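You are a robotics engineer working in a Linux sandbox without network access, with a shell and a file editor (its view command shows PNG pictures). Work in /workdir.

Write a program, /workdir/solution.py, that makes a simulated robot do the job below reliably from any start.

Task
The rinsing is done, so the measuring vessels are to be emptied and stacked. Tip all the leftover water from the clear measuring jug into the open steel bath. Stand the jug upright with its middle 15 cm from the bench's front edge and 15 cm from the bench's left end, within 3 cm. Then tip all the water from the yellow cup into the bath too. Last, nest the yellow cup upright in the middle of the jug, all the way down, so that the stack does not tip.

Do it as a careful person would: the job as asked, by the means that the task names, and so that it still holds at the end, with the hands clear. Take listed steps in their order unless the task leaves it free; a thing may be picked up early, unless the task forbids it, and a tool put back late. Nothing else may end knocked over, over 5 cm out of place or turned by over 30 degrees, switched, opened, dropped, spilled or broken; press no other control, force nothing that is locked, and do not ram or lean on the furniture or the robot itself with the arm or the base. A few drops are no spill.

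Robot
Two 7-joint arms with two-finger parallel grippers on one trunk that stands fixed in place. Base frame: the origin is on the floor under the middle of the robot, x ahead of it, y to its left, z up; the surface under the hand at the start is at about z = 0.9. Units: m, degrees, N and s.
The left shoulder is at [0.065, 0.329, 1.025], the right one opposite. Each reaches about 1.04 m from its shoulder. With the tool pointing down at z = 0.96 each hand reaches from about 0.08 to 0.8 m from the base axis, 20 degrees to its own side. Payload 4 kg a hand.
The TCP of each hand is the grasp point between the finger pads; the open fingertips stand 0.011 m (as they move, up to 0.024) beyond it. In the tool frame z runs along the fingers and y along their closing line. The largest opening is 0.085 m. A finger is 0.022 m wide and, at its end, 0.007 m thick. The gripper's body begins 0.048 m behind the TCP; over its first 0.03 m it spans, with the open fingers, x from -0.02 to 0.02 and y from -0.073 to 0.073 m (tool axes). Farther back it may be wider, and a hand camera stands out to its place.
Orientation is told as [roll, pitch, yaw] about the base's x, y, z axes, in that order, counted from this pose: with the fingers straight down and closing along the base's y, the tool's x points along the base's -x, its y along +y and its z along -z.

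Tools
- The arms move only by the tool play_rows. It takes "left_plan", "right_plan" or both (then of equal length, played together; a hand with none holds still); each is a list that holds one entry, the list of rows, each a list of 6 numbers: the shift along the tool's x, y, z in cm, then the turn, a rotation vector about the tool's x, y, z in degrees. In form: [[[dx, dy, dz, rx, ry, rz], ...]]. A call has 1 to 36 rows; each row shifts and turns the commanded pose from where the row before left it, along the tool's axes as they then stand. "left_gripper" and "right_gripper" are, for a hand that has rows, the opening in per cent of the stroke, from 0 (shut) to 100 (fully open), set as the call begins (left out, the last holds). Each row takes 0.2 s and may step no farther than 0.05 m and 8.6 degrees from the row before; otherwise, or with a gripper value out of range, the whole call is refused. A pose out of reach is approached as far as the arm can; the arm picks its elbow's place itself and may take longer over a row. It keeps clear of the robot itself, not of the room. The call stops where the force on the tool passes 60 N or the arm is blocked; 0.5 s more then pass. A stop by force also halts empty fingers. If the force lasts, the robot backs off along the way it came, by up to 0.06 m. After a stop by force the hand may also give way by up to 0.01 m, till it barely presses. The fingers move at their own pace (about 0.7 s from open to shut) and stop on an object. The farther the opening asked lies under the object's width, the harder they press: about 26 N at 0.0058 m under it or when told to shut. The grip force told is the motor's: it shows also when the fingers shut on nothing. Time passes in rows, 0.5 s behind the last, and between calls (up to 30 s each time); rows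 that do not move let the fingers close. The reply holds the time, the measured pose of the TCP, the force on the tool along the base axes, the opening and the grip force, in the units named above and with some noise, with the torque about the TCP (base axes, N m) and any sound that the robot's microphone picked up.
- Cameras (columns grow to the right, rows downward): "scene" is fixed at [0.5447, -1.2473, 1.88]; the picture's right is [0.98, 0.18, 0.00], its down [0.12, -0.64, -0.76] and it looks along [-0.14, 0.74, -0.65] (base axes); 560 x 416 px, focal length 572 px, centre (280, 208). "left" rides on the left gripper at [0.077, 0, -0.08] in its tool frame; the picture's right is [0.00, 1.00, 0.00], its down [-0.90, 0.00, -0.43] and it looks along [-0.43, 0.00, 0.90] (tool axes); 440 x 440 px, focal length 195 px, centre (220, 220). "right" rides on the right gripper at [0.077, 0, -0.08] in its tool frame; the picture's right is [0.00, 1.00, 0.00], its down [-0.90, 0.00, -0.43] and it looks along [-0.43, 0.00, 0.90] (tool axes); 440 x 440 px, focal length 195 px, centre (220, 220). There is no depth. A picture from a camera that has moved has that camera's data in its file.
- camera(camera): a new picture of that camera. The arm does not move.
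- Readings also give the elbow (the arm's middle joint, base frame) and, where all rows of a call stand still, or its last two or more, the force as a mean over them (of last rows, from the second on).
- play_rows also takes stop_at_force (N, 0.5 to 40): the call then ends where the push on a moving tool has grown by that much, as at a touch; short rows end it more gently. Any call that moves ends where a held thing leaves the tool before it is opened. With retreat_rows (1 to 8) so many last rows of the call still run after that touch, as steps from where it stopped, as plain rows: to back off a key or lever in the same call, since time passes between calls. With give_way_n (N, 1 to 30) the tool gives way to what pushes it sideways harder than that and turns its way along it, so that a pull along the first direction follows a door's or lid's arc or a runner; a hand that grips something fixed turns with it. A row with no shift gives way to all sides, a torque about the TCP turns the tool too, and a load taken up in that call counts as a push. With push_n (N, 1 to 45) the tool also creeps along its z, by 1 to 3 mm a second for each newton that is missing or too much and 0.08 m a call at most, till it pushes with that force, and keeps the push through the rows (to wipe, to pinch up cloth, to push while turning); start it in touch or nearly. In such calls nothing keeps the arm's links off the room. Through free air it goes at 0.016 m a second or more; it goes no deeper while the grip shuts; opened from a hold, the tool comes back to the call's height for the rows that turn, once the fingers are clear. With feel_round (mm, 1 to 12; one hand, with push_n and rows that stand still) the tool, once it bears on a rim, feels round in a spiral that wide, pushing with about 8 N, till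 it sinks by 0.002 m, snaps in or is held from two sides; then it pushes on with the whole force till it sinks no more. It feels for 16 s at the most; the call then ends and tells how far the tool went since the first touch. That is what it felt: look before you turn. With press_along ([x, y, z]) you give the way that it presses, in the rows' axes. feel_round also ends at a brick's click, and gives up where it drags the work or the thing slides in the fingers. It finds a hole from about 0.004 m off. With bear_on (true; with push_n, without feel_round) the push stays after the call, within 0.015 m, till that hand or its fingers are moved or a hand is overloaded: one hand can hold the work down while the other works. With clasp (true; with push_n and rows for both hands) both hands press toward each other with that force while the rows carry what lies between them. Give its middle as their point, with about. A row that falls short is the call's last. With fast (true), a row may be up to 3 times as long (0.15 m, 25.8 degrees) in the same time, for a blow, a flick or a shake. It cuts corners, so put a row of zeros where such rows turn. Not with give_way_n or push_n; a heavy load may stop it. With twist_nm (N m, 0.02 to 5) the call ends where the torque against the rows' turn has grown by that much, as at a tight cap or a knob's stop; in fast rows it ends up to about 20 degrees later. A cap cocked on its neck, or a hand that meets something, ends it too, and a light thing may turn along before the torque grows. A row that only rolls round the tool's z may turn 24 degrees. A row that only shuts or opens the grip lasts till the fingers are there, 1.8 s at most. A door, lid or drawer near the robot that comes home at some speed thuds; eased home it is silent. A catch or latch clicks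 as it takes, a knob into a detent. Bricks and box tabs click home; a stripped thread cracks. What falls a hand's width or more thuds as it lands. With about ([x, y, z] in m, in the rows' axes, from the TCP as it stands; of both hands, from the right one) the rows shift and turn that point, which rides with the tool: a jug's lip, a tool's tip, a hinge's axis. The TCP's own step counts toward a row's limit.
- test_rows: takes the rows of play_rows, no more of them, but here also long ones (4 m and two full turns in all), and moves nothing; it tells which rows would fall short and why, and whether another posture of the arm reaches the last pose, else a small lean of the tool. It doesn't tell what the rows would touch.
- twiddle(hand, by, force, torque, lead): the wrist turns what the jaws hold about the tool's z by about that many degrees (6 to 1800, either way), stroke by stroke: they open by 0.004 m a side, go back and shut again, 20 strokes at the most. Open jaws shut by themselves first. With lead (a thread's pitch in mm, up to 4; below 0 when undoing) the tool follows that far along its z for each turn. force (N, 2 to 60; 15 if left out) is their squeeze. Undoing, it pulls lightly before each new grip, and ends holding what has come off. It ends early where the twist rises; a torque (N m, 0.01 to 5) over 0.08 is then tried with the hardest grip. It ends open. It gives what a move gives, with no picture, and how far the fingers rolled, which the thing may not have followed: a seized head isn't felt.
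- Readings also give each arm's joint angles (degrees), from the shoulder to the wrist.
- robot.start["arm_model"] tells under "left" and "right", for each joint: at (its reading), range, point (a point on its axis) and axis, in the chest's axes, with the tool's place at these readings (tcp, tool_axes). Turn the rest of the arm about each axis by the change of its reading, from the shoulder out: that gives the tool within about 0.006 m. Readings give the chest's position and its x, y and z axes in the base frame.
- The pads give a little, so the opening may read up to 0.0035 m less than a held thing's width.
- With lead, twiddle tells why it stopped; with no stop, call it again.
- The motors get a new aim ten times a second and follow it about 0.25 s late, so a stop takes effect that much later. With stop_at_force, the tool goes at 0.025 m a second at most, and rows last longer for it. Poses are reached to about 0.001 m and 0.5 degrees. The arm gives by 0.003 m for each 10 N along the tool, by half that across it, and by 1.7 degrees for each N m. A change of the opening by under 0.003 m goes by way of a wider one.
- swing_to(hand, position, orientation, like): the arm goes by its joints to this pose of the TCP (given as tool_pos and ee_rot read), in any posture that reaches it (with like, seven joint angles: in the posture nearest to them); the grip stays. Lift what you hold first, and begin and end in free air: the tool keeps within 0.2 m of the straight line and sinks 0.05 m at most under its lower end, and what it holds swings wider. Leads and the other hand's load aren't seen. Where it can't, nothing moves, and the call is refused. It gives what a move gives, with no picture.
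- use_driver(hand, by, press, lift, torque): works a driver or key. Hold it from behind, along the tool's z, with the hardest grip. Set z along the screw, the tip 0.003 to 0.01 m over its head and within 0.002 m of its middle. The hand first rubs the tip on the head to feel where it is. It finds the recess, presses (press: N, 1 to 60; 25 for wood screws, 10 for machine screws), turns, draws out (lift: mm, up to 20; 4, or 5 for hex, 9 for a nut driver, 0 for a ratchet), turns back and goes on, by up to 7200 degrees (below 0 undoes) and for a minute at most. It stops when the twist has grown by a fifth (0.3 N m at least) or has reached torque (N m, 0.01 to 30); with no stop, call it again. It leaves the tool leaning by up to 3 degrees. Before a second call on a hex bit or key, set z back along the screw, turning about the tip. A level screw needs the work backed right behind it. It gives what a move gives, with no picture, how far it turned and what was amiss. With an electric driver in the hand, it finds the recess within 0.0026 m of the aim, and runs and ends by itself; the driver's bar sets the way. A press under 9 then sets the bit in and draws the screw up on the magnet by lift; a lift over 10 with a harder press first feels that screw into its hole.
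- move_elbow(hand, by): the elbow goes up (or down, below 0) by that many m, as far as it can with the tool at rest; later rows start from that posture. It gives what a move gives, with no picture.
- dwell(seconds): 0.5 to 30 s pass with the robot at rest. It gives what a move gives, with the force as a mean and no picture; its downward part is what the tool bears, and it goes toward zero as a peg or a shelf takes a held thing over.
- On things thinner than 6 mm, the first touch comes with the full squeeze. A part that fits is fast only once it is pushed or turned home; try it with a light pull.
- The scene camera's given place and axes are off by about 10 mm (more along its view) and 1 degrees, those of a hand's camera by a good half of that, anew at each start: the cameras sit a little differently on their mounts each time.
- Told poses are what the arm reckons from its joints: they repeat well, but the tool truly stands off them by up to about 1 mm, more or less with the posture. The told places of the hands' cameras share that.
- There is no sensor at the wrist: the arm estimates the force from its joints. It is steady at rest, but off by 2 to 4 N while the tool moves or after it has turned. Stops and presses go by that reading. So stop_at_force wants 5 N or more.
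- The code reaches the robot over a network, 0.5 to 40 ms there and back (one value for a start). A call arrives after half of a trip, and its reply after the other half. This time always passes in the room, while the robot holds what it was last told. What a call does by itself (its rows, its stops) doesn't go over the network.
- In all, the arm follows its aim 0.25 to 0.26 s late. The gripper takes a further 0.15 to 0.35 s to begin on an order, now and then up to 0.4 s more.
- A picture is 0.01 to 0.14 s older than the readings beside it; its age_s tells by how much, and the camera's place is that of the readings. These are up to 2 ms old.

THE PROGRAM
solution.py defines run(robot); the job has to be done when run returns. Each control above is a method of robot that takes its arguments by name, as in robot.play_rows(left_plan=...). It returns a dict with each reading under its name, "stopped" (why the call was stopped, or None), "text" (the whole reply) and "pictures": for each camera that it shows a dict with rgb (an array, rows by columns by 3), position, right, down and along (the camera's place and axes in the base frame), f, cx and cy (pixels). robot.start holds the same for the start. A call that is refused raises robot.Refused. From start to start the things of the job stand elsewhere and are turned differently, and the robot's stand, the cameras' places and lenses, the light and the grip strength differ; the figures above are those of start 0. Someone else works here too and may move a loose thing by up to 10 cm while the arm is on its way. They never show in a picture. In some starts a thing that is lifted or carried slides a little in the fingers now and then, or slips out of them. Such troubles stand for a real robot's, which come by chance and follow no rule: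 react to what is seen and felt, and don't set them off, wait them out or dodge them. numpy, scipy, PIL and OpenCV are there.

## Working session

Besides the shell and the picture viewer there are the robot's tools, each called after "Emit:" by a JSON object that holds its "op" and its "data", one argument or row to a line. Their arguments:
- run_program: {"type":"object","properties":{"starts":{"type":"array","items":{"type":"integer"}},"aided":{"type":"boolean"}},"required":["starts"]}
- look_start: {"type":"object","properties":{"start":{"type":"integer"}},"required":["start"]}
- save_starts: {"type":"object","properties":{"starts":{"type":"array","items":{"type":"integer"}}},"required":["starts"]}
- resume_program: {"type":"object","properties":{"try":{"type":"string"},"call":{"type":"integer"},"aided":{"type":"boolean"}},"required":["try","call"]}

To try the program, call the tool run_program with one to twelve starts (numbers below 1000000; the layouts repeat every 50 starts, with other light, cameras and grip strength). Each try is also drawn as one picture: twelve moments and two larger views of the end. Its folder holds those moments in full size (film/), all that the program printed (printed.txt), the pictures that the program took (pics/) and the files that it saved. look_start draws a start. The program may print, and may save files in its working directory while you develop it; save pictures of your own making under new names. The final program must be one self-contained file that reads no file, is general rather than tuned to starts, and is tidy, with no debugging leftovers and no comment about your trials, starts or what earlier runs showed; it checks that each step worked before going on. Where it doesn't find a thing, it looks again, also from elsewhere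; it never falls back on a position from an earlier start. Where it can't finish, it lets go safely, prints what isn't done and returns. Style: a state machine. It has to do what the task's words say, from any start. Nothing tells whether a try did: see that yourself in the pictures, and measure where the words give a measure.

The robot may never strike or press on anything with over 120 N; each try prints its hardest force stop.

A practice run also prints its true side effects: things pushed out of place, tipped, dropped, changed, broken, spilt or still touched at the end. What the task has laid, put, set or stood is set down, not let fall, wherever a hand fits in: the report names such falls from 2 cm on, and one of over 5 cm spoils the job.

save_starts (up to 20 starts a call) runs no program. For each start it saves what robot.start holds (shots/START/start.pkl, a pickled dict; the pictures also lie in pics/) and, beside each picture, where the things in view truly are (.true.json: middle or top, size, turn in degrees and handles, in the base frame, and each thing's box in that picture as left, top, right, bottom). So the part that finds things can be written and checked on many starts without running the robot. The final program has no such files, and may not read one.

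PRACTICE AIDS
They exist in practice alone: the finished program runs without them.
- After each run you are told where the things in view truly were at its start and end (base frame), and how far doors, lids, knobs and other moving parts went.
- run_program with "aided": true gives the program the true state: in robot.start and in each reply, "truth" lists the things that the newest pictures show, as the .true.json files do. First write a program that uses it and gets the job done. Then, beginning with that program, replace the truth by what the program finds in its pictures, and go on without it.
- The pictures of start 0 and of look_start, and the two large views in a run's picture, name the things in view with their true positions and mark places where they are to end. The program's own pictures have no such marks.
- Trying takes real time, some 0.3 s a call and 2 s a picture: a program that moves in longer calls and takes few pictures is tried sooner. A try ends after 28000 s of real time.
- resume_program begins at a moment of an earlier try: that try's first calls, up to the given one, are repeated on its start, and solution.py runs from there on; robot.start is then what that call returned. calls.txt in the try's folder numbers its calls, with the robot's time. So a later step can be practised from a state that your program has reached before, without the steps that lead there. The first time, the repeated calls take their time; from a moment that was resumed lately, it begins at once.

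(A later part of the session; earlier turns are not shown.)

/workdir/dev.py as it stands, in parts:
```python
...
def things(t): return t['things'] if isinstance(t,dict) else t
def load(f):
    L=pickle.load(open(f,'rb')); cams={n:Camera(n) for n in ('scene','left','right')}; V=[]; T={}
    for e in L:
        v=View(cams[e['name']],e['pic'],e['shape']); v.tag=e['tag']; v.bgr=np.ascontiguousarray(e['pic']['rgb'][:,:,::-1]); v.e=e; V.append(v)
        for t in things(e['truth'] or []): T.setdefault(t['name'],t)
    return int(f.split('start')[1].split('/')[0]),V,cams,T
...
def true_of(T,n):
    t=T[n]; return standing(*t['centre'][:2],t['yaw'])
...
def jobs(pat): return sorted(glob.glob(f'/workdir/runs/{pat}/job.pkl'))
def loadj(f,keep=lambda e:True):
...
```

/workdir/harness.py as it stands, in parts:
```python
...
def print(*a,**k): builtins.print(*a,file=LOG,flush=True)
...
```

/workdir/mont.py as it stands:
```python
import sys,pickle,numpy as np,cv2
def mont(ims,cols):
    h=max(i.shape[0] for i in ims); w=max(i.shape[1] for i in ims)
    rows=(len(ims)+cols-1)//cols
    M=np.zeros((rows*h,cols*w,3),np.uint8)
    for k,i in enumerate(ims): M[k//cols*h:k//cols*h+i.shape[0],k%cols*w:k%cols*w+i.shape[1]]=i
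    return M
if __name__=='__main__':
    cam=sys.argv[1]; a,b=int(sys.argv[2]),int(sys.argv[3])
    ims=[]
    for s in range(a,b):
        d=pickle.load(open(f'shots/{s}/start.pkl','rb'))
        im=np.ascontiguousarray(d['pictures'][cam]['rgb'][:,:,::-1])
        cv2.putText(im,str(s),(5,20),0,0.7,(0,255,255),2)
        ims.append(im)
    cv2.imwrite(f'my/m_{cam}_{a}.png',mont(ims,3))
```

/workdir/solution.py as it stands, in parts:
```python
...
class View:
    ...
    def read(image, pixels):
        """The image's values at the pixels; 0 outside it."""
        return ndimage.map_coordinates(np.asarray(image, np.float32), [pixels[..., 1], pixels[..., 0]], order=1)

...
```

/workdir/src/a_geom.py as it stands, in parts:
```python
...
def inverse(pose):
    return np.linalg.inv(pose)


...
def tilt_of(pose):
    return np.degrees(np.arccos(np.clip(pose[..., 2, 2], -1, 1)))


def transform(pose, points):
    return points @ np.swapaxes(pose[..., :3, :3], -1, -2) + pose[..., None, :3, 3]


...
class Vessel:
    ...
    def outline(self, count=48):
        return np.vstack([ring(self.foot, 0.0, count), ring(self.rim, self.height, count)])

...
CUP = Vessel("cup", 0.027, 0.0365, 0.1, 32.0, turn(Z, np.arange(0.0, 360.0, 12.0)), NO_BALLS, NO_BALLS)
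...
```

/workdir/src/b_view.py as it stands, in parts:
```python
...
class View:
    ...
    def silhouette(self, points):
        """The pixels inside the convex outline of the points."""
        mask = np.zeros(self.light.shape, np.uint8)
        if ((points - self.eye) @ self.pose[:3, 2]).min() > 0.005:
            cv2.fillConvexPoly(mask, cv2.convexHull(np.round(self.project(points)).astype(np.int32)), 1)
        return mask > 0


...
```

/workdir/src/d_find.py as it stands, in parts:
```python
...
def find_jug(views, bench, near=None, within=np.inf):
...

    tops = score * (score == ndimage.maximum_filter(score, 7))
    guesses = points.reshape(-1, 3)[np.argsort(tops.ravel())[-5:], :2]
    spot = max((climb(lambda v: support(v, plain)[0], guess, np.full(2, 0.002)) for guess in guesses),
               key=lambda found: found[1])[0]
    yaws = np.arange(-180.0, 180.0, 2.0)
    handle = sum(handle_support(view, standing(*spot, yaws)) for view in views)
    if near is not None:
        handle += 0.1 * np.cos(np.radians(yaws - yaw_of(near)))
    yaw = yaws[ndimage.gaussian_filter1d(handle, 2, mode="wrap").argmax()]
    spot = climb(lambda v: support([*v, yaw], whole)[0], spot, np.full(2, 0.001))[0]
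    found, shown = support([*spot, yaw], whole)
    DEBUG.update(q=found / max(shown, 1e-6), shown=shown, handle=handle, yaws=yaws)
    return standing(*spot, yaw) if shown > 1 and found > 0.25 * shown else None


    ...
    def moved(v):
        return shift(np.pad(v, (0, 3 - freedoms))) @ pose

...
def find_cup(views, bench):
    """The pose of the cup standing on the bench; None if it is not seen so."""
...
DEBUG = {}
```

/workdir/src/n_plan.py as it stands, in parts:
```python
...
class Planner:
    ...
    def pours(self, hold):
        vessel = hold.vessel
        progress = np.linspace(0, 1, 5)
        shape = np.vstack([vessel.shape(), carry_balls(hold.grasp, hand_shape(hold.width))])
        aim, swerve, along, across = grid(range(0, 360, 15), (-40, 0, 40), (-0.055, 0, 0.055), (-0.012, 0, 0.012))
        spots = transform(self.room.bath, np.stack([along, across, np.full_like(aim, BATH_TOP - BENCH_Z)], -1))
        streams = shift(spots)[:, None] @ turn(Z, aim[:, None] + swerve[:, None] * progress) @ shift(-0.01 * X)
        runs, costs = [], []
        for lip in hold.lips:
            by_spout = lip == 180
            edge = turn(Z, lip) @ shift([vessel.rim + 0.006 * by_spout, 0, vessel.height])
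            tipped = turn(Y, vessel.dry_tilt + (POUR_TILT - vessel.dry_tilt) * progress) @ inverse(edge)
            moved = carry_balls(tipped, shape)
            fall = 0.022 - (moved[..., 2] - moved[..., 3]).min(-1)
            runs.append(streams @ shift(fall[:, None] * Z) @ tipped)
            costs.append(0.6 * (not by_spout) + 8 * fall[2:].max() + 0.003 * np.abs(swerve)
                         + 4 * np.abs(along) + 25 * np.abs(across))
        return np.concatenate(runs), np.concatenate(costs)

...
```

View /workdir/my/a.png

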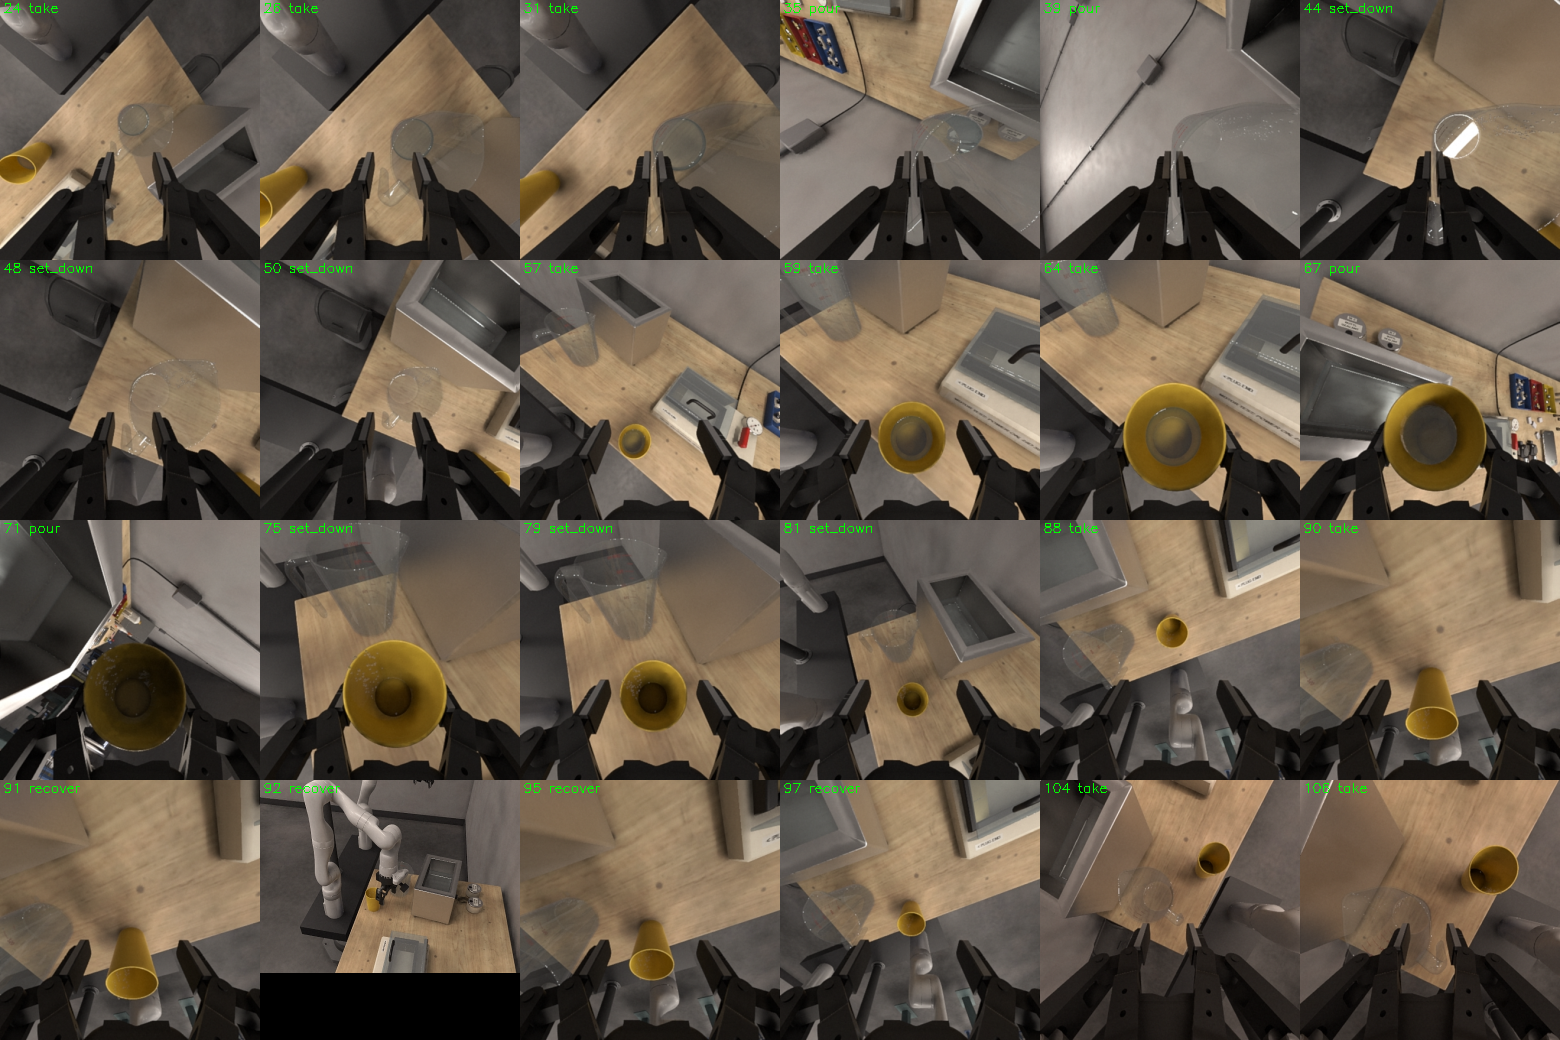

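```bash
cd /workdir && python - <<'EOF'
p='src/n_plan.py'; s=open(p).read()
s=s.replace('''            fall = 0.022 - (moved[..., 2] - moved[..., 3]).min(-1)
''','''            near_lip = np.linalg.norm(moved[..., :2], axis=-1) < 0.17
            fall = 0.022 - ((moved[..., 2] - moved[..., 3]) * near_lip).min(-1)
''')
s=s.replace("+ 8 * fall[2:].max() +","+ (fall[2:].max() / 0.09) ** 4 +")
open(p,'w').write(s)
p='src/d_find.py'; s=open(p).read()
s=s.replace("handle += 0.1 * np.cos(","handle += len(views) * np.cos(")
open(p,'w').write(s)
EOF
export OMP_NUM_THREADS=1; (python t_plan.py 'range(0,20)' > my/p1.txt & python t_plan.py 'range(20,40)' > my/p2.txt; wait); cat my/p1.txt my/p2.txt | cut -c1-62 | paste - -; cat src/*.py harness.py > solution.py
```

```text
 0 J r a -45 s 4 c0.4 n0/31 1s | C r a 180 s52 c1.6 n0/20 [0.3	 1 J l a -45 s40 c0.3 n0/60 3s | C l a 180 s52 c1.6 n0/24 [0.1
 2 J l a -45 s40 c0.5 n0/45 2s | C r a 180 s65 c1.9 n0/4 [0.12	 3 J l a -45 s40 c0.4 n0/54 2s | C r a 180 s65 c1.7 n0/10 [0.1
 4 J r a -45 s40 c0.4 n0/46 2s | C l a 180 s52 c1.7 n0/28 [0.2	 5 J l a -45 s40 c0.4 n0/15 1s | C l a 180 s65 c1.7 n0/8 [0.29
 6 J l a -70 s20 c1.3 n2/18 4s | C l a 180 s65 c1.8 n0/8 [0.15	 7 J l a -45 s 4 c0.4 n0/55 2s | C r a 180 s65 c1.6 n0/13 [0.3
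 8 J l a -45 s 4 c0.4 n0/45 2s | C r a 180 s65 c1.7 n0/13 [0.2	 9 J l a -70 s 4 c0.4 n0/75 3s | C l a 180 s52 c1.5 n0/20 [0.1
10 J l a -45 s40 c0.6 n0/14 1s | C l a 180 s65 c2.1 n0/8 [0.15	11 J l a -45 s40 c0.4 n0/28 1s | C l a 180 s65 c1.6 n0/12 [0.2
12 J l a -70 s 4 c0.4 n0/50 2s | C l a 180 s52 c1.5 n0/24 [0.1	13 J l a -45 s20 c0.4 n1/49 3s | C l a 180 s52 c1.6 n0/24 [0.1
14 J l a  45 s40 c0.4 n0/47 2s | C l a 180 s40 c1.6 n0/24 [0.0	15 J l a -45 s20 c0.7 n1/23 3s | C l a 180 s65 c1.6 n0/12 [0.2
16 J r a -45 s40 c0.5 n0/5 1s | C l a 180 s52 c1.7 n0/28 [0.29	17 J l a -45 s 4 c0.4 n0/79 2s | C r a 180 s52 c1.7 n0/12 [0.3
18 J l a -45 s40 c0.4 n0/20 1s | C l a 180 s65 c1.6 n0/12 [0.2	19 J l a -70 s 4 c0.5 n0/38 2s | C l a 180 s40 c1.5 n0/24 [0.1
20 J r a -45 s40 c0.5 n0/23 1s | C l a 180 s52 c1.7 n0/24 [0.2	21 J l a -45 s40 c0.3 n0/39 2s | C l a 180 s52 c1.6 n0/16 [0.2
22 J l a -45 s 4 c0.4 n0/49 2s | C r a 180 s65 c1.6 n0/13 [0.2	23 J l a -70 s 4 c0.4 n0/49 2s | C l a 180 s40 c1.6 n0/28 [0.0
24 J l a -45 s40 c0.5 n0/15 2s | C l a 180 s65 c1.7 n0/8 [0.29	25 J l a -45 s40 c0.3 n0/35 2s | C l a 180 s65 c1.6 n0/16 [0.2
26 J l a -45 s40 c0.3 n0/63 2s | C l a 180 s52 c1.6 n0/32 [0.1	27 J l a  45 s20 c0.4 n1/45 3s | C l a 180 s52 c1.5 n0/20 [0.2
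28 J r a -45 s40 c0.5 n0/23 1s | C r a 180 s65 c1.8 n0/12 [0.0	29 J l a -45 s40 c0.4 n0/25 1s | C l a 180 s65 c1.6 n0/12 [0.2
30 J l a -45 s40 c0.6 n0/24 1s | C r a 180 s65 c2.7 n0/4 [0.29	31 J r a -45 s20 c0.4 n0/53 2s | C r a 180 s52 c1.7 n0/12 [0.2
32 J l a -45 s40 c0.7 n0/8 2s | C l a 180 s65 c1.8 n0/7 [0.19 	33 J l a  45 s 4 c0.5 n0/39 2s | C l a 180 s52 c1.6 n0/16 [0.3
34 J r a -45 s40 c0.5 n0/28 1s | C r a 180 s65 c1.6 n0/8 [0.32	35 J l a -45 s20 c0.4 n0/40 2s | C l a 180 s65 c1.6 n0/20 [0.1
36 J l a -45 s 4 c0.4 n0/42 2s | C l a 180 s52 c1.5 n0/24 [0.2	37 J r a  45 s 4 c0.4 n0/55 2s | C r a 180 s52 c1.6 n0/16 [0.1
38 J l a -45 s 4 c0.4 n0/38 2s | C r a 180 s65 c1.6 n0/17 [0.3	39 J l a -45 s20 c0.4 n1/64 3s | C l a 180 s52 c1.5 n0/28 [0.1
```

Emit:
{"op": "run_program", "data": {
  "starts": [1,2,3,4,6,7,8,9,10,11],
  "aided": true
}}

```text
start 1: the program ran to its end; ended at 228 s after 108 calls; force stops 0; side effects: none; picture: runs/010_start1/film.png
truly, at the start (base frame, m): measuring jug middle [0.415, 0.048, 0.972], turned -45.0 degrees; ultrasonic bath middle [0.792, 0.167, 0.99], turned -157.0 degrees; plastic cup middle [0.631, -0.03, 0.95], turned -77.0 degrees; ultrasonic bath power button middle [0.67, 0.213, 0.926], slid to -0.0 (shut 0.0, open 0.002); sealant tin middle [0.668, 0.477, 0.925], turned -45.0 degrees; ultrasonic bath timer knob middle [0.723, 0.242, 0.932], turned to 0.0 degrees (shut 0.0, open 270.0); sealant tin middle [0.739, 0.407, 0.925], turned -45.0 degrees
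truly, at the end (base frame, m): measuring jug middle [0.452, 0.086, 0.972], turned -89.0 degrees; ultrasonic bath middle [0.792, 0.167, 0.99], turned -157.0 degrees; fitting bench top top [1.329, -0.509, 0.9], turned -45.0 degrees; plastic cup middle [0.455, 0.104, 0.954], turned 121.0 degrees; sealant tin middle [0.668, 0.477, 0.925], turned -45.0 degrees
truly, parts that move: ultrasonic bath power button slides from 0 (shut) to 2 (open) mm: -0 at the start, -0 to -0 on the way, -0 at the end; ultrasonic bath timer knob turns from 0 (shut) to 270 (open) degrees: 0 at the start, 0 to 0 on the way, 0 at the end; tester lid turns from 0 (shut) to 100 (open) degrees: -0 at the start, -0 to -0 on the way, -0 at the end; green test button slides from 0 (shut) to 4 (open) mm: -0 at the start, -0 to -0 on the way, -0 at the end; tester power switch turns from 0 (shut) to 90 (open) degrees: 0 at the start, 0 to 0 on the way, 0 at the end; left fitting bench drawer slides from 0 (shut) to 465 (open) mm: 0 at the start, 0 to 0 on the way, 0 at the end

start 2: the program ran to its end; ended at 244 s after 108 calls; force stops 0; side effects: none; picture: runs/010_start2/film.png
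truly, at the start (base frame, m): measuring jug middle [0.406, 0.011, 0.972], turned -45.0 degrees; ultrasonic bath middle [0.871, 0.101, 0.99], turned 149.0 degrees; plastic cup middle [0.807, -0.409, 0.95], turned -106.0 degrees; sealant tin middle [0.708, 0.438, 0.925], turned -45.0 degrees
truly, at the end (base frame, m): measuring jug middle [0.487, 0.047, 0.972], turned -76.0 degrees; ultrasonic bath middle [0.871, 0.101, 0.99], turned 149.0 degrees; fitting bench top top [1.365, -0.544, 0.9], turned -45.0 degrees; plastic cup middle [0.485, 0.067, 0.954], turned -82.0 degrees
truly, parts that move: tester lid turns from 0 (shut) to 100 (open) degrees: -0 at the start, -0 to -0 on the way, -0 at the end; green test button slides from 0 (shut) to 4 (open) mm: -0 at the start, -0 to -0 on the way, -0 at the end; tester power switch turns from 0 (shut) to 90 (open) degrees: 0 at the start, 0 to 0 on the way, 0 at the end; ultrasonic bath timer knob turns from 0 (shut) to 270 (open) degrees: 0 at the start, 0 to 0 on the way, 0 at the end; left fitting bench drawer slides from 0 (shut) to 465 (open) mm: 0 at the start, 0 to 0 on the way, 0 at the end

start 3: the program ran to its end; ended at 289 s after 125 calls; force stops 0; side effects: none; picture: runs/010_start3/film.png
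truly, at the start (base frame, m): measuring jug middle [0.457, -0.006, 0.972], turned -45.0 degrees; ultrasonic bath middle [0.821, 0.114, 0.99], turned 52.0 degrees; plastic cup middle [0.747, -0.37, 0.95], turned -52.0 degrees; sealant tin middle [0.721, 0.425, 0.925], turned -45.0 degrees
truly, at the end (base frame, m): measuring jug middle [0.485, 0.047, 0.972], turned -77.0 degrees; ultrasonic bath middle [0.821, 0.114, 0.99], turned 52.0 degrees; fitting bench top top [1.365, -0.544, 0.9], turned -45.0 degrees; plastic cup middle [0.482, 0.061, 0.954], turned -133.0 degrees
truly, parts that move: ultrasonic bath timer knob turns from 0 (shut) to 270 (open) degrees: 0 at the start, 0 to 0 on the way, 0 at the end; tester lid turns from 0 (shut) to 100 (open) degrees: -0 at the start, -0 to -0 on the way, -0 at the end; green test button slides from 0 (shut) to 4 (open) mm: -0 at the start, -0 to -0 on the way, -0 at the end; tester power switch turns from 0 (shut) to 90 (open) degrees: 0 at the start, 0 to 0 on the way, 0 at the end; left fitting bench drawer slides from 0 (shut) to 465 (open) mm: 0 at the start, 0 to 0 on the way, 0 at the end

start 4: the program ran to its end; ended at 243 s after 108 calls; force stops 0; side effects: none; picture: runs/010_start4/film.png
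truly, at the start (base frame, m): measuring jug middle [0.518, -0.126, 0.972], turned -45.0 degrees; ultrasonic bath middle [0.684, 0.21, 0.99], turned -60.0 degrees; plastic cup middle [0.677, -0.086, 0.95], turned -173.0 degrees; ultrasonic bath timer knob middle [0.617, 0.132, 0.932], turned to 0.0 degrees (shut 0.0, open 270.0); sealant tin middle [0.666, 0.479, 0.925], turned -45.0 degrees; tester lid middle [0.819, -0.15, 0.995], turned to -0.0 degrees (shut 0.0, open 100.0); green test button middle [0.872, -0.281, 0.959], slid to -0.0 (shut 0.0, open 0.004); sealant tin middle [0.737, 0.409, 0.925], turned -45.0 degrees; ultrasonic bath power button middle [0.652, 0.083, 0.926], slid to -0.0 (shut 0.0, open 0.002)
truly, at the end (base frame, m): measuring jug middle [0.455, 0.087, 0.972], turned -14.0 degrees; ultrasonic bath middle [0.684, 0.21, 0.99], turned -60.0 degrees; fitting bench top top [1.329, -0.509, 0.9], turned -45.0 degrees; plastic cup middle [0.442, 0.091, 0.954], turned -88.0 degrees; sealant tin middle [0.666, 0.479, 0.925], turned -45.0 degrees
truly, parts that move: ultrasonic bath timer knob turns from 0 (shut) to 270 (open) degrees: 0 at the start, 0 to 0 on the way, 0 at the end; tester lid turns from 0 (shut) to 100 (open) degrees: -0 at the start, -0 to -0 on the way, -0 at the end; green test button slides from 0 (shut) to 4 (open) mm: -0 at the start, -0 to -0 on the way, -0 at the end; ultrasonic bath power button slides from 0 (shut) to 2 (open) mm: -0 at the start, -0 to -0 on the way, -0 at the end; tester power switch turns from 0 (shut) to 90 (open) degrees: 0 at the start, 0 to 0 on the way, 0 at the end; left fitting bench drawer slides from 0 (shut) to 465 (open) mm: 0 at the start, 0 to 0 on the way, 0 at the end

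start 6: the program ran to its end; ended at 292 s after 147 calls; force stops 0; side effects: none; picture: runs/010_start6/film.png
truly, at the start (base frame, m): measuring jug middle [0.426, 0.113, 0.972], turned -45.0 degrees; ultrasonic bath middle [0.925, 0.167, 0.99], turned -74.0 degrees; plastic cup middle [0.66, -0.08, 0.95], turned -49.0 degrees
truly, at the end (base frame, m): measuring jug middle [0.517, 0.082, 0.972], turned -95.0 degrees; ultrasonic bath middle [0.925, 0.167, 0.99], turned -74.0 degrees; fitting bench top top [1.4, -0.509, 0.9], turned -45.0 degrees; plastic cup middle [0.517, 0.095, 0.954], turned -50.0 degrees
truly, parts that move: ultrasonic bath timer knob turns from 0 (shut) to 270 (open) degrees: 0 at the start, 0 to 0 on the way, 0 at the end; ultrasonic bath power button slides from 0 (shut) to 2 (open) mm: -0 at the start, -0 to -0 on the way, -0 at the end; tester lid turns from 0 (shut) to 100 (open) degrees: -0 at the start, -0 to -0 on the way, -0 at the end; green test button slides from 0 (shut) to 4 (open) mm: -0 at the start, -0 to -0 on the way, -0 at the end; tester power switch turns from 0 (shut) to 90 (open) degrees: 0 at the start, 0 to 0 on the way, 0 at the end; left fitting bench drawer slides from 0 (shut) to 465 (open) mm: 0 at the start, 0 to 0 on the way, 0 at the end

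start 7: the program ran to its end; ended at 242 s after 124 calls; force stops 0; side effects: none; picture: runs/010_start7/film.png
truly, at the start (base frame, m): measuring jug middle [0.41, 0.156, 0.972], turned -45.0 degrees; ultrasonic bath middle [0.679, 0.2, 0.99], turned 139.0 degrees; plastic cup middle [0.757, -0.268, 0.95], turned 59.0 degrees; sealant tin middle [0.699, 0.446, 0.925], turned -45.0 degrees; sealant tin middle [0.77, 0.375, 0.925], turned -45.0 degrees
truly, at the end (base frame, m): measuring jug middle [0.412, 0.117, 0.972], turned -81.0 degrees; ultrasonic bath middle [0.679, 0.2, 0.99], turned 139.0 degrees; fitting bench top top [1.294, -0.474, 0.9], turned -45.0 degrees; plastic cup middle [0.411, 0.128, 0.954], turned 147.0 degrees
truly, parts that move: tester lid turns from 0 (shut) to 100 (open) degrees: -0 at the start, -0 to -0 on the way, -0 at the end; green test button slides from 0 (shut) to 4 (open) mm: -0 at the start, -0 to -0 on the way, -0 at the end; tester power switch turns from 0 (shut) to 90 (open) degrees: 0 at the start, 0 to 0 on the way, 0 at the end; gauge needle turns from 0 (shut) to 270 (open) degrees: 0 at the start, 0 to 0 on the way, 0 at the end; left fitting bench drawer slides from 0 (shut) to 465 (open) mm: 0 at the start, 0 to 0 on the way, 0 at the end

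start 8: the program ran to its end; ended at 282 s after 137 calls; force stops 0; side effects: none; picture: runs/010_start8/film.png
truly, at the start (base frame, m): measuring jug middle [0.531, 0.05, 0.972], turned -45.0 degrees; ultrasonic bath middle [0.679, 0.294, 0.99], turned 137.0 degrees; plastic cup middle [0.759, -0.262, 0.95], turned 13.0 degrees; sealant tin middle [0.697, 0.484, 0.925], turned -45.0 degrees
truly, at the end (base frame, m): measuring jug middle [0.446, 0.154, 0.972], turned -65.0 degrees; ultrasonic bath middle [0.679, 0.294, 0.99], turned 137.0 degrees; plastic cup middle [0.555, 0.105, 0.95], turned 98.0 degrees; tester lid middle [0.819, -0.079, 0.995], turned to -0.0 degrees (shut 0.0, open 100.0); left fitting bench drawer middle [0.713, -0.01, 0.777], slid to 0.0 (shut 0.0, open 0.465); sealant tin middle [0.767, 0.414, 0.925], turned -45.0 degrees; green test button middle [0.872, -0.21, 0.959], slid to -0.0 (shut 0.0, open 0.004); tester power switch middle [0.937, -0.195, 0.974], turned to 0.0 degrees (shut 0.0, open 90.0); sealant tin middle [0.697, 0.484, 0.925], turned -45.0 degrees
truly, parts that move: tester lid turns from 0 (shut) to 100 (open) degrees: -0 at the start, -0 to -0 on the way, -0 at the end; green test button slides from 0 (shut) to 4 (open) mm: -0 at the start, -0 to -0 on the way, -0 at the end; tester power switch turns from 0 (shut) to 90 (open) degrees: 0 at the start, 0 to 0 on the way, 0 at the end; left fitting bench drawer slides from 0 (shut) to 465 (open) mm: 0 at the start, 0 to 0 on the way, 0 at the end; gauge needle turns from 0 (shut) to 270 (open) degrees: 0 at the start, 0 to 0 on the way, 0 at the end

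start 9: the program ran to its end; ended at 294 s after 148 calls; force stops 0; side effects: none; picture: runs/010_start9/film.png
truly, at the start (base frame, m): measuring jug middle [0.356, 0.115, 0.972], turned -45.0 degrees; ultrasonic bath middle [0.739, 0.148, 0.99], turned -129.0 degrees; plastic cup middle [0.719, -0.269, 0.95], turned 60.0 degrees; ultrasonic bath timer knob middle [0.643, 0.182, 0.932], turned to 0.0 degrees (shut 0.0, open 270.0); sealant tin middle [0.675, 0.47, 0.925], turned -45.0 degrees; sealant tin middle [0.746, 0.4, 0.925], turned -45.0 degrees
truly, at the end (base frame, m): measuring jug middle [0.452, 0.088, 0.972], turned -46.0 degrees; ultrasonic bath middle [0.739, 0.148, 0.99], turned -129.0 degrees; fitting bench top top [1.329, -0.509, 0.9], turned -45.0 degrees; plastic cup middle [0.442, 0.099, 0.954], turned -154.0 degrees
truly, parts that move: ultrasonic bath timer knob turns from 0 (shut) to 270 (open) degrees: 0 at the start, 0 to 0 on the way, 0 at the end; tester lid turns from 0 (shut) to 100 (open) degrees: -0 at the start, -0 to -0 on the way, -0 at the end; green test button slides from 0 (shut) to 4 (open) mm: -0 at the start, -0 to -0 on the way, -0 at the end; tester power switch turns from 0 (shut) to 90 (open) degrees: 0 at the start, 0 to 0 on the way, 0 at the end; left fitting bench drawer slides from 0 (shut) to 465 (open) mm: 0 at the start, 0 to 0 on the way, 0 at the end; ultrasonic bath power button slides from 0 (shut) to 2 (open) mm: -0 at the start, -0 to -0 on the way, -0 at the end

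start 10: the program ran to its end; ended at 230 s after 108 calls; force stops 0; side effects: none; picture: runs/010_start10/film.png
truly, at the start (base frame, m): measuring jug middle [0.608, 0.214, 0.972], turned -45.0 degrees; ultrasonic bath middle [0.953, 0.104, 0.99], turned 155.0 degrees; plastic cup middle [0.711, -0.17, 0.95], turned -92.0 degrees
truly, at the end (base frame, m): measuring jug middle [0.526, 0.097, 0.972], turned 16.0 degrees; ultrasonic bath middle [0.953, 0.104, 0.99], turned 155.0 degrees; fitting bench top top [1.4, -0.509, 0.9], turned -45.0 degrees; plastic cup middle [0.515, 0.096, 0.954], turned -127.0 degrees
truly, parts that move: tester lid turns from 0 (shut) to 100 (open) degrees: -0 at the start, -0 to -0 on the way, -0 at the end; green test button slides from 0 (shut) to 4 (open) mm: -0 at the start, -0 to -0 on the way, -0 at the end; tester power switch turns from 0 (shut) to 90 (open) degrees: 0 at the start, 0 to 0 on the way, 0 at the end; left fitting bench drawer slides from 0 (shut) to 465 (open) mm: 0 at the start, 0 to 0 on the way, 0 at the end; ultrasonic bath timer knob turns from 0 (shut) to 270 (open) degrees: 0 at the start, 0 to 0 on the way, 0 at the end

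start 11: the program ran to its end; ended at 235 s after 108 calls; force stops 0; side effects: none; picture: runs/010_start11/film.png
truly, at the start (base frame, m): measuring jug middle [0.493, 0.077, 0.972], turned -45.0 degrees; ultrasonic bath middle [0.897, 0.164, 0.99], turned 32.0 degrees; plastic cup middle [0.74, -0.273, 0.95], turned 104.0 degrees
truly, at the end (base frame, m): measuring jug middle [0.517, 0.085, 0.972], turned -97.0 degrees; ultrasonic bath middle [0.897, 0.164, 0.99], turned 32.0 degrees; fitting bench top top [1.4, -0.509, 0.9], turned -45.0 degrees; plastic cup middle [0.525, 0.1, 0.954], turned 30.0 degrees
truly, parts that move: tester lid turns from 0 (shut) to 100 (open) degrees: -0 at the start, -0 to -0 on the way, -0 at the end; ultrasonic bath timer knob turns from 0 (shut) to 270 (open) degrees: 0 at the start, 0 to 0 on the way, 0 at the end; green test button slides from 0 (shut) to 4 (open) mm: -0 at the start, -0 to -0 on the way, -0 at the end; tester power switch turns from 0 (shut) to 90 (open) degrees: 0 at the start, 0 to 0 on the way, 0 at the end; left fitting bench drawer slides from 0 (shut) to 465 (open) mm: 0 at the start, 0 to 0 on the way, 0 at the end
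```

```bash
cd /workdir && cat > brief.py <<'EOF'
import sys,re,glob
for f in sorted(glob.glob(f'/workdir/runs/{sys.argv[1]}/dev.txt'),key=lambda f:(f[:18],int(f.split('start')[1].split('/')[0]))):
    L=open(f).read().split('\n'); out=[f.split('/')[-2]]; last=''
    for i,l in enumerate(L):
        if l.startswith('   hold'): p=l.split(); out.append('| %s %s %s %s'%(p[1][0],p[2],p[3],p[4])); last=p[2]
        elif re.match(r'[A-Za-z]',l): out.append('\n    !!'+l[:150]+'\n   ')
        elif 'TOUCH' in l:
            prev=[x for x in L[:i] if 'TRUE' in x and last in x][-1]; out.append('touch(w%s tilt%s)'%(l.split(' w ')[1].split()[0][1:],prev.split('tilt')[1].strip()))
        elif 'None' in l or 'not accepted' in l or '{' in l: out.append('\n    ??'+l[:230].strip()+'\n   ')
    print(*out)
EOF
python brief.py '010*'
```

```text
010_start1 | l jug a-45 s20 touch(w.0055 tilt1) | l cup a180 s52 touch(w.0695 tilt2) | l cup a0 s0 touch(w.0728 tilt0)
010_start2 | l jug a-45 s40 touch(w.0073 tilt0) | r cup a180 s65 touch(w.0705 tilt0) | l cup a0 s0 touch(w.0732 tilt0)
010_start3 | l jug a-45 s40 touch(w.008 tilt1) | r cup a180 s65 touch(w.0708 tilt0) | l cup a0 s0 
    !!TAKE: the cup is not where it was
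    | l cup a0 s0 touch(w.0732 tilt0)
010_start4 | r jug a-45 s40 touch(w.008 tilt1) | l cup a180 s40 touch(w.0717 tilt1) | l cup a0 s0 touch(w.0721 tilt0)
010_start6 | l jug a-45 s40 touch(w.0064 tilt7) | r jug a-120 s20 touch(w.0052 tilt1) | l cup a180 s65 touch(w.0692 tilt2) | l cup a0 s0 
    !!TAKE: the cup is not where it was
    | l cup a0 s0 touch(w.0724 tilt0)
010_start7 | l jug a-45 s4 touch(w.0053 tilt1) | r cup a180 s65 touch(w.0696 tilt1) | l cup a0 s0 
    !!TAKE: the cup is not where it was
    | l cup a0 s0 touch(w.0736 tilt0)
010_start8 | l jug a-45 s4 touch(w.0041 tilt2) | l cup a180 s65 
    !!TAKE: the cup is not where it was
    | l cup a180 s65 
    !!TAKE: the cup is not where it was
    | l cup a180 s65 
    !!TAKE: the cup is not where it was
    | l cup a180 s65 touch(w.0713 tilt1) | l cup a0 s0 
    !!TAKE: the cup is not where it was
   
010_start9 | l jug a-70 s4 touch(w.0044 tilt12) | l jug a120 s4 touch(w.004 tilt1) | l cup a180 s52 touch(w.0709 tilt1) | l cup a0 s0 
    !!TAKE: the cup is not where it was
    | l cup a0 s0 touch(w.0736 tilt0)
010_start10 | l jug a45 s40 touch(w.0085 tilt0) | l cup a180 s65 touch(w.0707 tilt0) | l cup a0 s0 touch(w.072 tilt0)
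010_start11 | l jug a-45 s40 touch(w.0084 tilt1) | l cup a180 s65 touch(w.0712 tilt1) | l cup a0 s0 touch(w.0736 tilt1)
```

```bash
cd /workdir && sed -n '/hold left jug/,/== inspect/p' runs/010_start9/dev.txt | head -34 | grep -v " cam " | cut -c1-140; echo; sed -n '/== pour/,/== inspect/p' runs/010_start6/dev.txt | head -24 | grep -v " cam "| cut -c1-140; echo; grep -B9 -A0 "^TAKE" runs/010_start8/dev.txt | grep -v " cam " | cut -c1-140; for s in 3 6 7 9; do grep -B9 "^TAKE" runs/010_start$s/dev.txt | grep -E "hold|TRUE"; done
```

```text
   hold left jug a-70 s4 at [0.3448 0.1252] goal [0.4464 0.0913] 2.5s
== take
   22 swing l t78 [0.3196, 0.0732, 1.1803] F [-0.5, 1.7, 0.5] w 0.0852  
   23 play_ l t80 [0.3194, 0.0725, 1.1804] F [-0.2, 1.7, 1.2] w 0.04  
   25 play_ l t82 [0.3193, 0.0736, 1.0826] F [-1.3, 2.3, 2.0] w 0.04  
   27 play_ l t82 [0.317, 0.0767, 1.0836] F [-1.3, 1.3, 1.6] w 0.04  
   28 play_ l t86 [0.3175, 0.0769, 1.0223] F [-0.1, 0.0, 1.0] w 0.04  
   29 play_ l t87 [0.3174, 0.0771, 1.0222] F [-0.9, 0.6, 1.2] w 0.0044  
      TRUE measuring jug [0.352, 0.118, 0.972] -39.0 tilt 0 
   30 play_ l t89 [0.3172, 0.0759, 1.054] F [-0.5, -0.3, -3.8] w 0.004  
      TRUE measuring jug [0.353, 0.116, 1.004] -41.0 tilt 1 
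== pour
   33 play_ l t95 [0.7054, 0.0547, 1.2368] F [0.5, 0.3, -4.8] w 0.0044  
      TRUE measuring jug [0.765, 0.034, 1.197] -63.0 tilt 48 
   sim [ 14.  39.  26.  38. -64.  87.  50.] real [ 13.  39.  24.  38. -63.  87.  50.]
   35 play_ l t103 [0.6877, 0.1225, 1.1964] F [0.8, -0.7, -5.1] w 0.0044  
      TRUE measuring jug [0.75, 0.087, 1.194] 29.0 tilt 93 
   36 play_ l t104 [0.6853, 0.1321, 1.1963] F [1.3, 1.0, -4.0] w 0.0044  
      TRUE measuring jug [0.748, 0.096, 1.199] 56.0 tilt 99 
   37 dwell l t107 [0.6852, 0.1319, 1.1966] F [1.4, -0.2, -4.3] w 0.0044  
   39 play_ l t110 [0.7058, 0.0546, 1.2352] F [0.0, 1.4, -2.9] w 0.0044  
      TRUE measuring jug [0.764, 0.038, 1.194] -63.0 tilt 41 
== set_down
   41 play_ l t117 [0.4015, 0.0571, 1.0538] F [-0.8, 0.4, -1.5] w 0.0044  
      TRUE measuring jug [0.443, 0.091, 1.005] -56.0 tilt 12 
   sim [48. 18. 10. 84.  1. 78.  6.] real [49. 18. 11. 84.  1. 78.  6.]
   43 play_ l t121 [0.4022, 0.0572, 1.0264] F [1.4, 0.8, -0.3] w 0.0044 stopped in row 21 (left hand): TOUCH 
      TRUE measuring jug [0.444, 0.091, 0.978] -56.0 tilt 12 

== pour
   33 play_ l t103 [0.9312, 0.0681, 1.2554] F [-2.6, 2.4, -6.2] w 0.008  
      TRUE measuring jug [0.98, 0.063, 1.197] -54.0 tilt 51 
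   sim [ -3.  50. -37.  46. -13.  11.  10.] real [ -3.  50. -38.  46.  -7.  11.   4.]
   35 play_ l t111 [0.9096, 0.1218, 1.2259] F [-4.8, 2.2, -6.2] w 0.008  
      TRUE measuring jug [0.983, 0.127, 1.209] 131.0 tilt 98 
   36 play_ l t113 [0.8954, 0.1286, 1.2267] F [-5.6, 1.3, -5.9] w 0.008  
      TRUE measuring jug [0.969, 0.143, 1.223] 151.0 tilt 110 
   37 dwell l t116 [0.8956, 0.1287, 1.2263] F [-5.9, 1.7, -6.8] w 0.008  
   39 play_ l t120 [0.9295, 0.068, 1.2593] F [-1.8, 0.8, -4.9] w 0.0068  
      TRUE measuring jug [0.986, 0.061, 1.204] -62.0 tilt 54 
== set_down
   41 play_ l t126 [0.4737, 0.0586, 1.0637] F [1.0, 2.1, -2.5] w 0.0064  
      TRUE measuring jug [0.522, 0.074, 1.0] -98.0 tilt 7 
   sim [-39.  15. -76. 113.  13.  24.  11.] real [-40.  15. -77. 113.  13.  25.  10.]
   43 play_ l t130 [0.4743, 0.0595, 1.0418] F [-2.0, -1.4, 1.1] w 0.0064 stopped in row 16 (left hand): TOUCH 
      TRUE measuring jug [0.523, 0.075, 0.978] -98.0 tilt 7 
   touch at 0.008800000000000141
   44 play_ l t132 [0.4743, 0.0595, 1.0418] F [-0.9, -0.9, 0.7] w 0.04  
      TRUE measuring jug [0.523, 0.069, 0.972] -103.0 tilt 0 
   45 play_ l t133 [0.4738, 0.059, 1.0898] F [-2.4, -0.9, -0.8] w 0.04  

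   inspect cup (array([ 0.7592, -0.262 ]), np.float64(0.0)) 0.8861010742694004 expected [ 0.7587 -0.2613] 0.0
== choose
   hold left cup a180 s65 at [ 0.7592 -0.262 ] goal [0.4471 0.1625] 1.1s
== take
   53 swing l t134 [0.7169, -0.2283, 1.1797] F [1.1, 2.3, -1.7] w 0.0401  
   54 play_ l t136 [0.7171, -0.2278, 1.1805] F [0.0, 2.5, -2.3] w 0.0852  
   56 play_ l t138 [0.7548, -0.2607, 1.0329] F [0.1, 1.2, -2.2] w 0.0852  
TAKE: the cup is not where it was
--
   inspect cup (array([ 0.7584, -0.2619]), np.float64(0.0)) 0.8898043006113348 expected [ 0.7592 -0.262 ] 0.0
== choose
   hold left cup a180 s65 at [ 0.7584 -0.2619] goal [0.4471 0.1625] 1.1s
== take
   69 swing l t158 [0.7159, -0.2284, 1.1799] F [0.3, 2.6, -1.3] w 0.0852  
   70 play_ l t159 [0.7163, -0.2279, 1.1803] F [1.7, 2.4, -1.3] w 0.0852  
   72 play_ l t161 [0.7533, -0.2613, 1.0328] F [-0.8, 0.9, -1.6] w 0.0852  
TAKE: the cup is not where it was
--
   inspect cup (array([ 0.7588, -0.2616]), np.float64(0.0)) 0.8857084815488518 expected [ 0.7584 -0.2619] 0.0
== choose
   hold left cup a180 s65 at [ 0.7588 -0.2616] goal [0.4471 0.1625] 1.1s
== take
   85 swing l t183 [0.7159, -0.2279, 1.1803] F [0.2, 2.2, -2.0] w 0.0852  
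   86 play_ l t184 [0.7161, -0.2276, 1.1802] F [0.9, 1.8, -2.2] w 0.0852  
   88 play_ l t186 [0.7547, -0.2591, 1.0327] F [0.6, 1.4, -1.1] w 0.0852  
TAKE: the cup is not where it was
--
== choose
   hold left cup a0 s0 at [0.612  0.0749] goal [0.4471 0.1625] 0.3s
== take
   133 swing l t278 [0.5666, 0.0956, 1.1803] F [-1.0, 0.5, -0.2] w 0.0852  
   134 play_ l t279 [0.5666, 0.096, 1.1803] F [-0.4, 0.4, 0.1] w 0.0852  
   136 play_ l t282 [0.6125, 0.0752, 1.0266] F [-1.4, -0.5, 0.2] w 0.0852  
      TRUE plastic cup [0.555, 0.105, 0.95] 98.0 tilt 0 
TAKE: the cup is not where it was
   hold left cup a0 s0 at [0.6012 0.2207] goal [0.482  0.0545] 0.4s
      TRUE plastic cup [0.698, 0.237, 0.95] 12.0 tilt 0 
   hold left cup a0 s0 at [0.6359 0.2079] goal [0.5178 0.0892] 0.3s
      TRUE plastic cup [0.679, 0.266, 0.95] -42.0 tilt 0 
   hold left cup a0 s0 at [ 0.5287 -0.0007] goal [0.4125 0.1268] 0.4s
      TRUE plastic cup [0.45, -0.026, 0.95] 122.0 tilt 0 
      TRUE plastic cup [0.445, -0.028, 0.95] 122.0 tilt 0 
   hold left cup a0 s0 at [0.5375 0.2325] goal [0.4464 0.0913] 0.4s
      TRUE plastic cup [0.598, 0.237, 0.95] -9.0 tilt 0 
```

```bash
cd /workdir && cat > t_slide.py <<'EOF'
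from dev import *
for f in jobs(sys.argv[1]):
    d=pickle.load(open(f,'rb')); out=[f.split('/')[-2]]; prev=None
    for e in d['log']:
        if e['hold'] and e['name']==e['hold'][0]:
            h,n,g=e['hold']; w=e['widths'][h]
            if w<(0.015 if n=='jug' else 0.076):
                T={t['name']:t for t in things(e['truth'])}; t=T.get('measuring jug' if n=='jug' else 'plastic cup')
                if t:
                    p=e['tools'][h]@inverse(g); o=transform(inverse(p),np.array([t['centre']]))[0]-([.015,0,.0725] if n=='jug' else [0,0,.05])
                    if e['tag']=='take': out.append('|'+n); o0=o
                    else: out.append('%d,%d,%d/%d'%(*np.round((o-o0)*1000),round(t['tilt']-tilt_of(p))))
    print(*out)
EOF
python t_slide.py '0[01][09]*'; python -c "
from dev import *
V,B=loadj(jobs('010_start8')[0],lambda e:e['n'] in(55,57,73,105))
for v in V: print(v.n,find_cup([v],B) is not None,DEBUG['q'])
ims=[]
for v in V[:2]+V[3:]:
    ims+=[v.bgr,np.uint8(np.dstack([v.open*80,v.yellow*255,v.silhouette(transform(true_of(v.T,'plastic cup'),CUP.outline()))*150]))]
cv2.imwrite('my/a.png',cv2.resize(mont(ims,6),None,fx=.6,fy=.6))
"
```

```text
009_start0 |jug -2,-1,-3/-2 -2,-1,-3/-3 -3,-2,-3/4 |cup 0,0,0/0 -1,0,0/-1 2,0,2/1 |jug 1,0,0/1 |cup 0,-1,0/1
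009_start5 |jug 0,0,0/0 1,0,1/0 0,-1,0/1 |cup 0,1,-1/0 0,1,1/0 0,1,0/0 |cup 0,0,0/1
010_start1 |jug 1,0,-1/-1 1,0,-1/0 0,0,-1/1 |cup 2,1,1/1 2,1,1/0 4,1,2/2 |cup 0,1,0/0
010_start10 |jug -1,0,1/0 0,0,2/-1 0,0,1/0 |cup 1,1,1/0 1,3,2/0 1,0,1/0 |cup 0,-1,0/0
010_start11 |jug -1,-1,1/0 0,-1,3/0 0,-1,0/1 |cup 0,0,0/0 0,0,2/0 -1,-1,0/1 |cup 0,0,0/0
010_start2 |jug 0,1,-2/-1 -3,1,-3/0 0,2,0/0 |cup 0,0,-2/1 1,-3,-1/1 0,0,0/0 |cup -1,1,0/1
010_start3 |jug -1,-1,-1/0 -1,-1,0/0 0,0,1/1 |cup 0,-1,-1/0 0,-1,-1/0 1,-1,-1/0 |cup 0,1,0/0
010_start4 |jug -1,1,1/0 1,2,2/-1 0,0,0/1 |cup 0,1,0/-1 0,1,0/0 1,1,0/1 |cup 0,0,1/0
010_start6 |jug 0,1,1/0 1,-1,0/0 6,7,-4/7 |jug 0,0,0/1 |cup 1,2,4/0 2,1,2/0 1,-1,4/2 |cup 1,0,0/0
010_start7 |jug 0,-1,0/0 0,0,0/0 0,0,0/1 |cup 1,0,0/0 1,2,1/0 -1,0,0/1 |cup 0,0,0/0
010_start8 |jug 0,2,-1/-1 -1,2,-2/-1 -1,1,-4/2 |cup 0,-1,-1/0 -1,-1,-1/0 3,-1,1/1
010_start9 |jug -6,-2,-3/-4 -11,-2,1/-11 -9,-2,1/12 |jug 0,0,1/1 |cup 0,1,0/0 0,1,1/-1 0,1,-1/1 |cup 2,0,0/0
55 True 0.8805031446540879
57 False 0.5635410240592227
73 False 0.6014359914451574
105 False 0.6805445622922274
```

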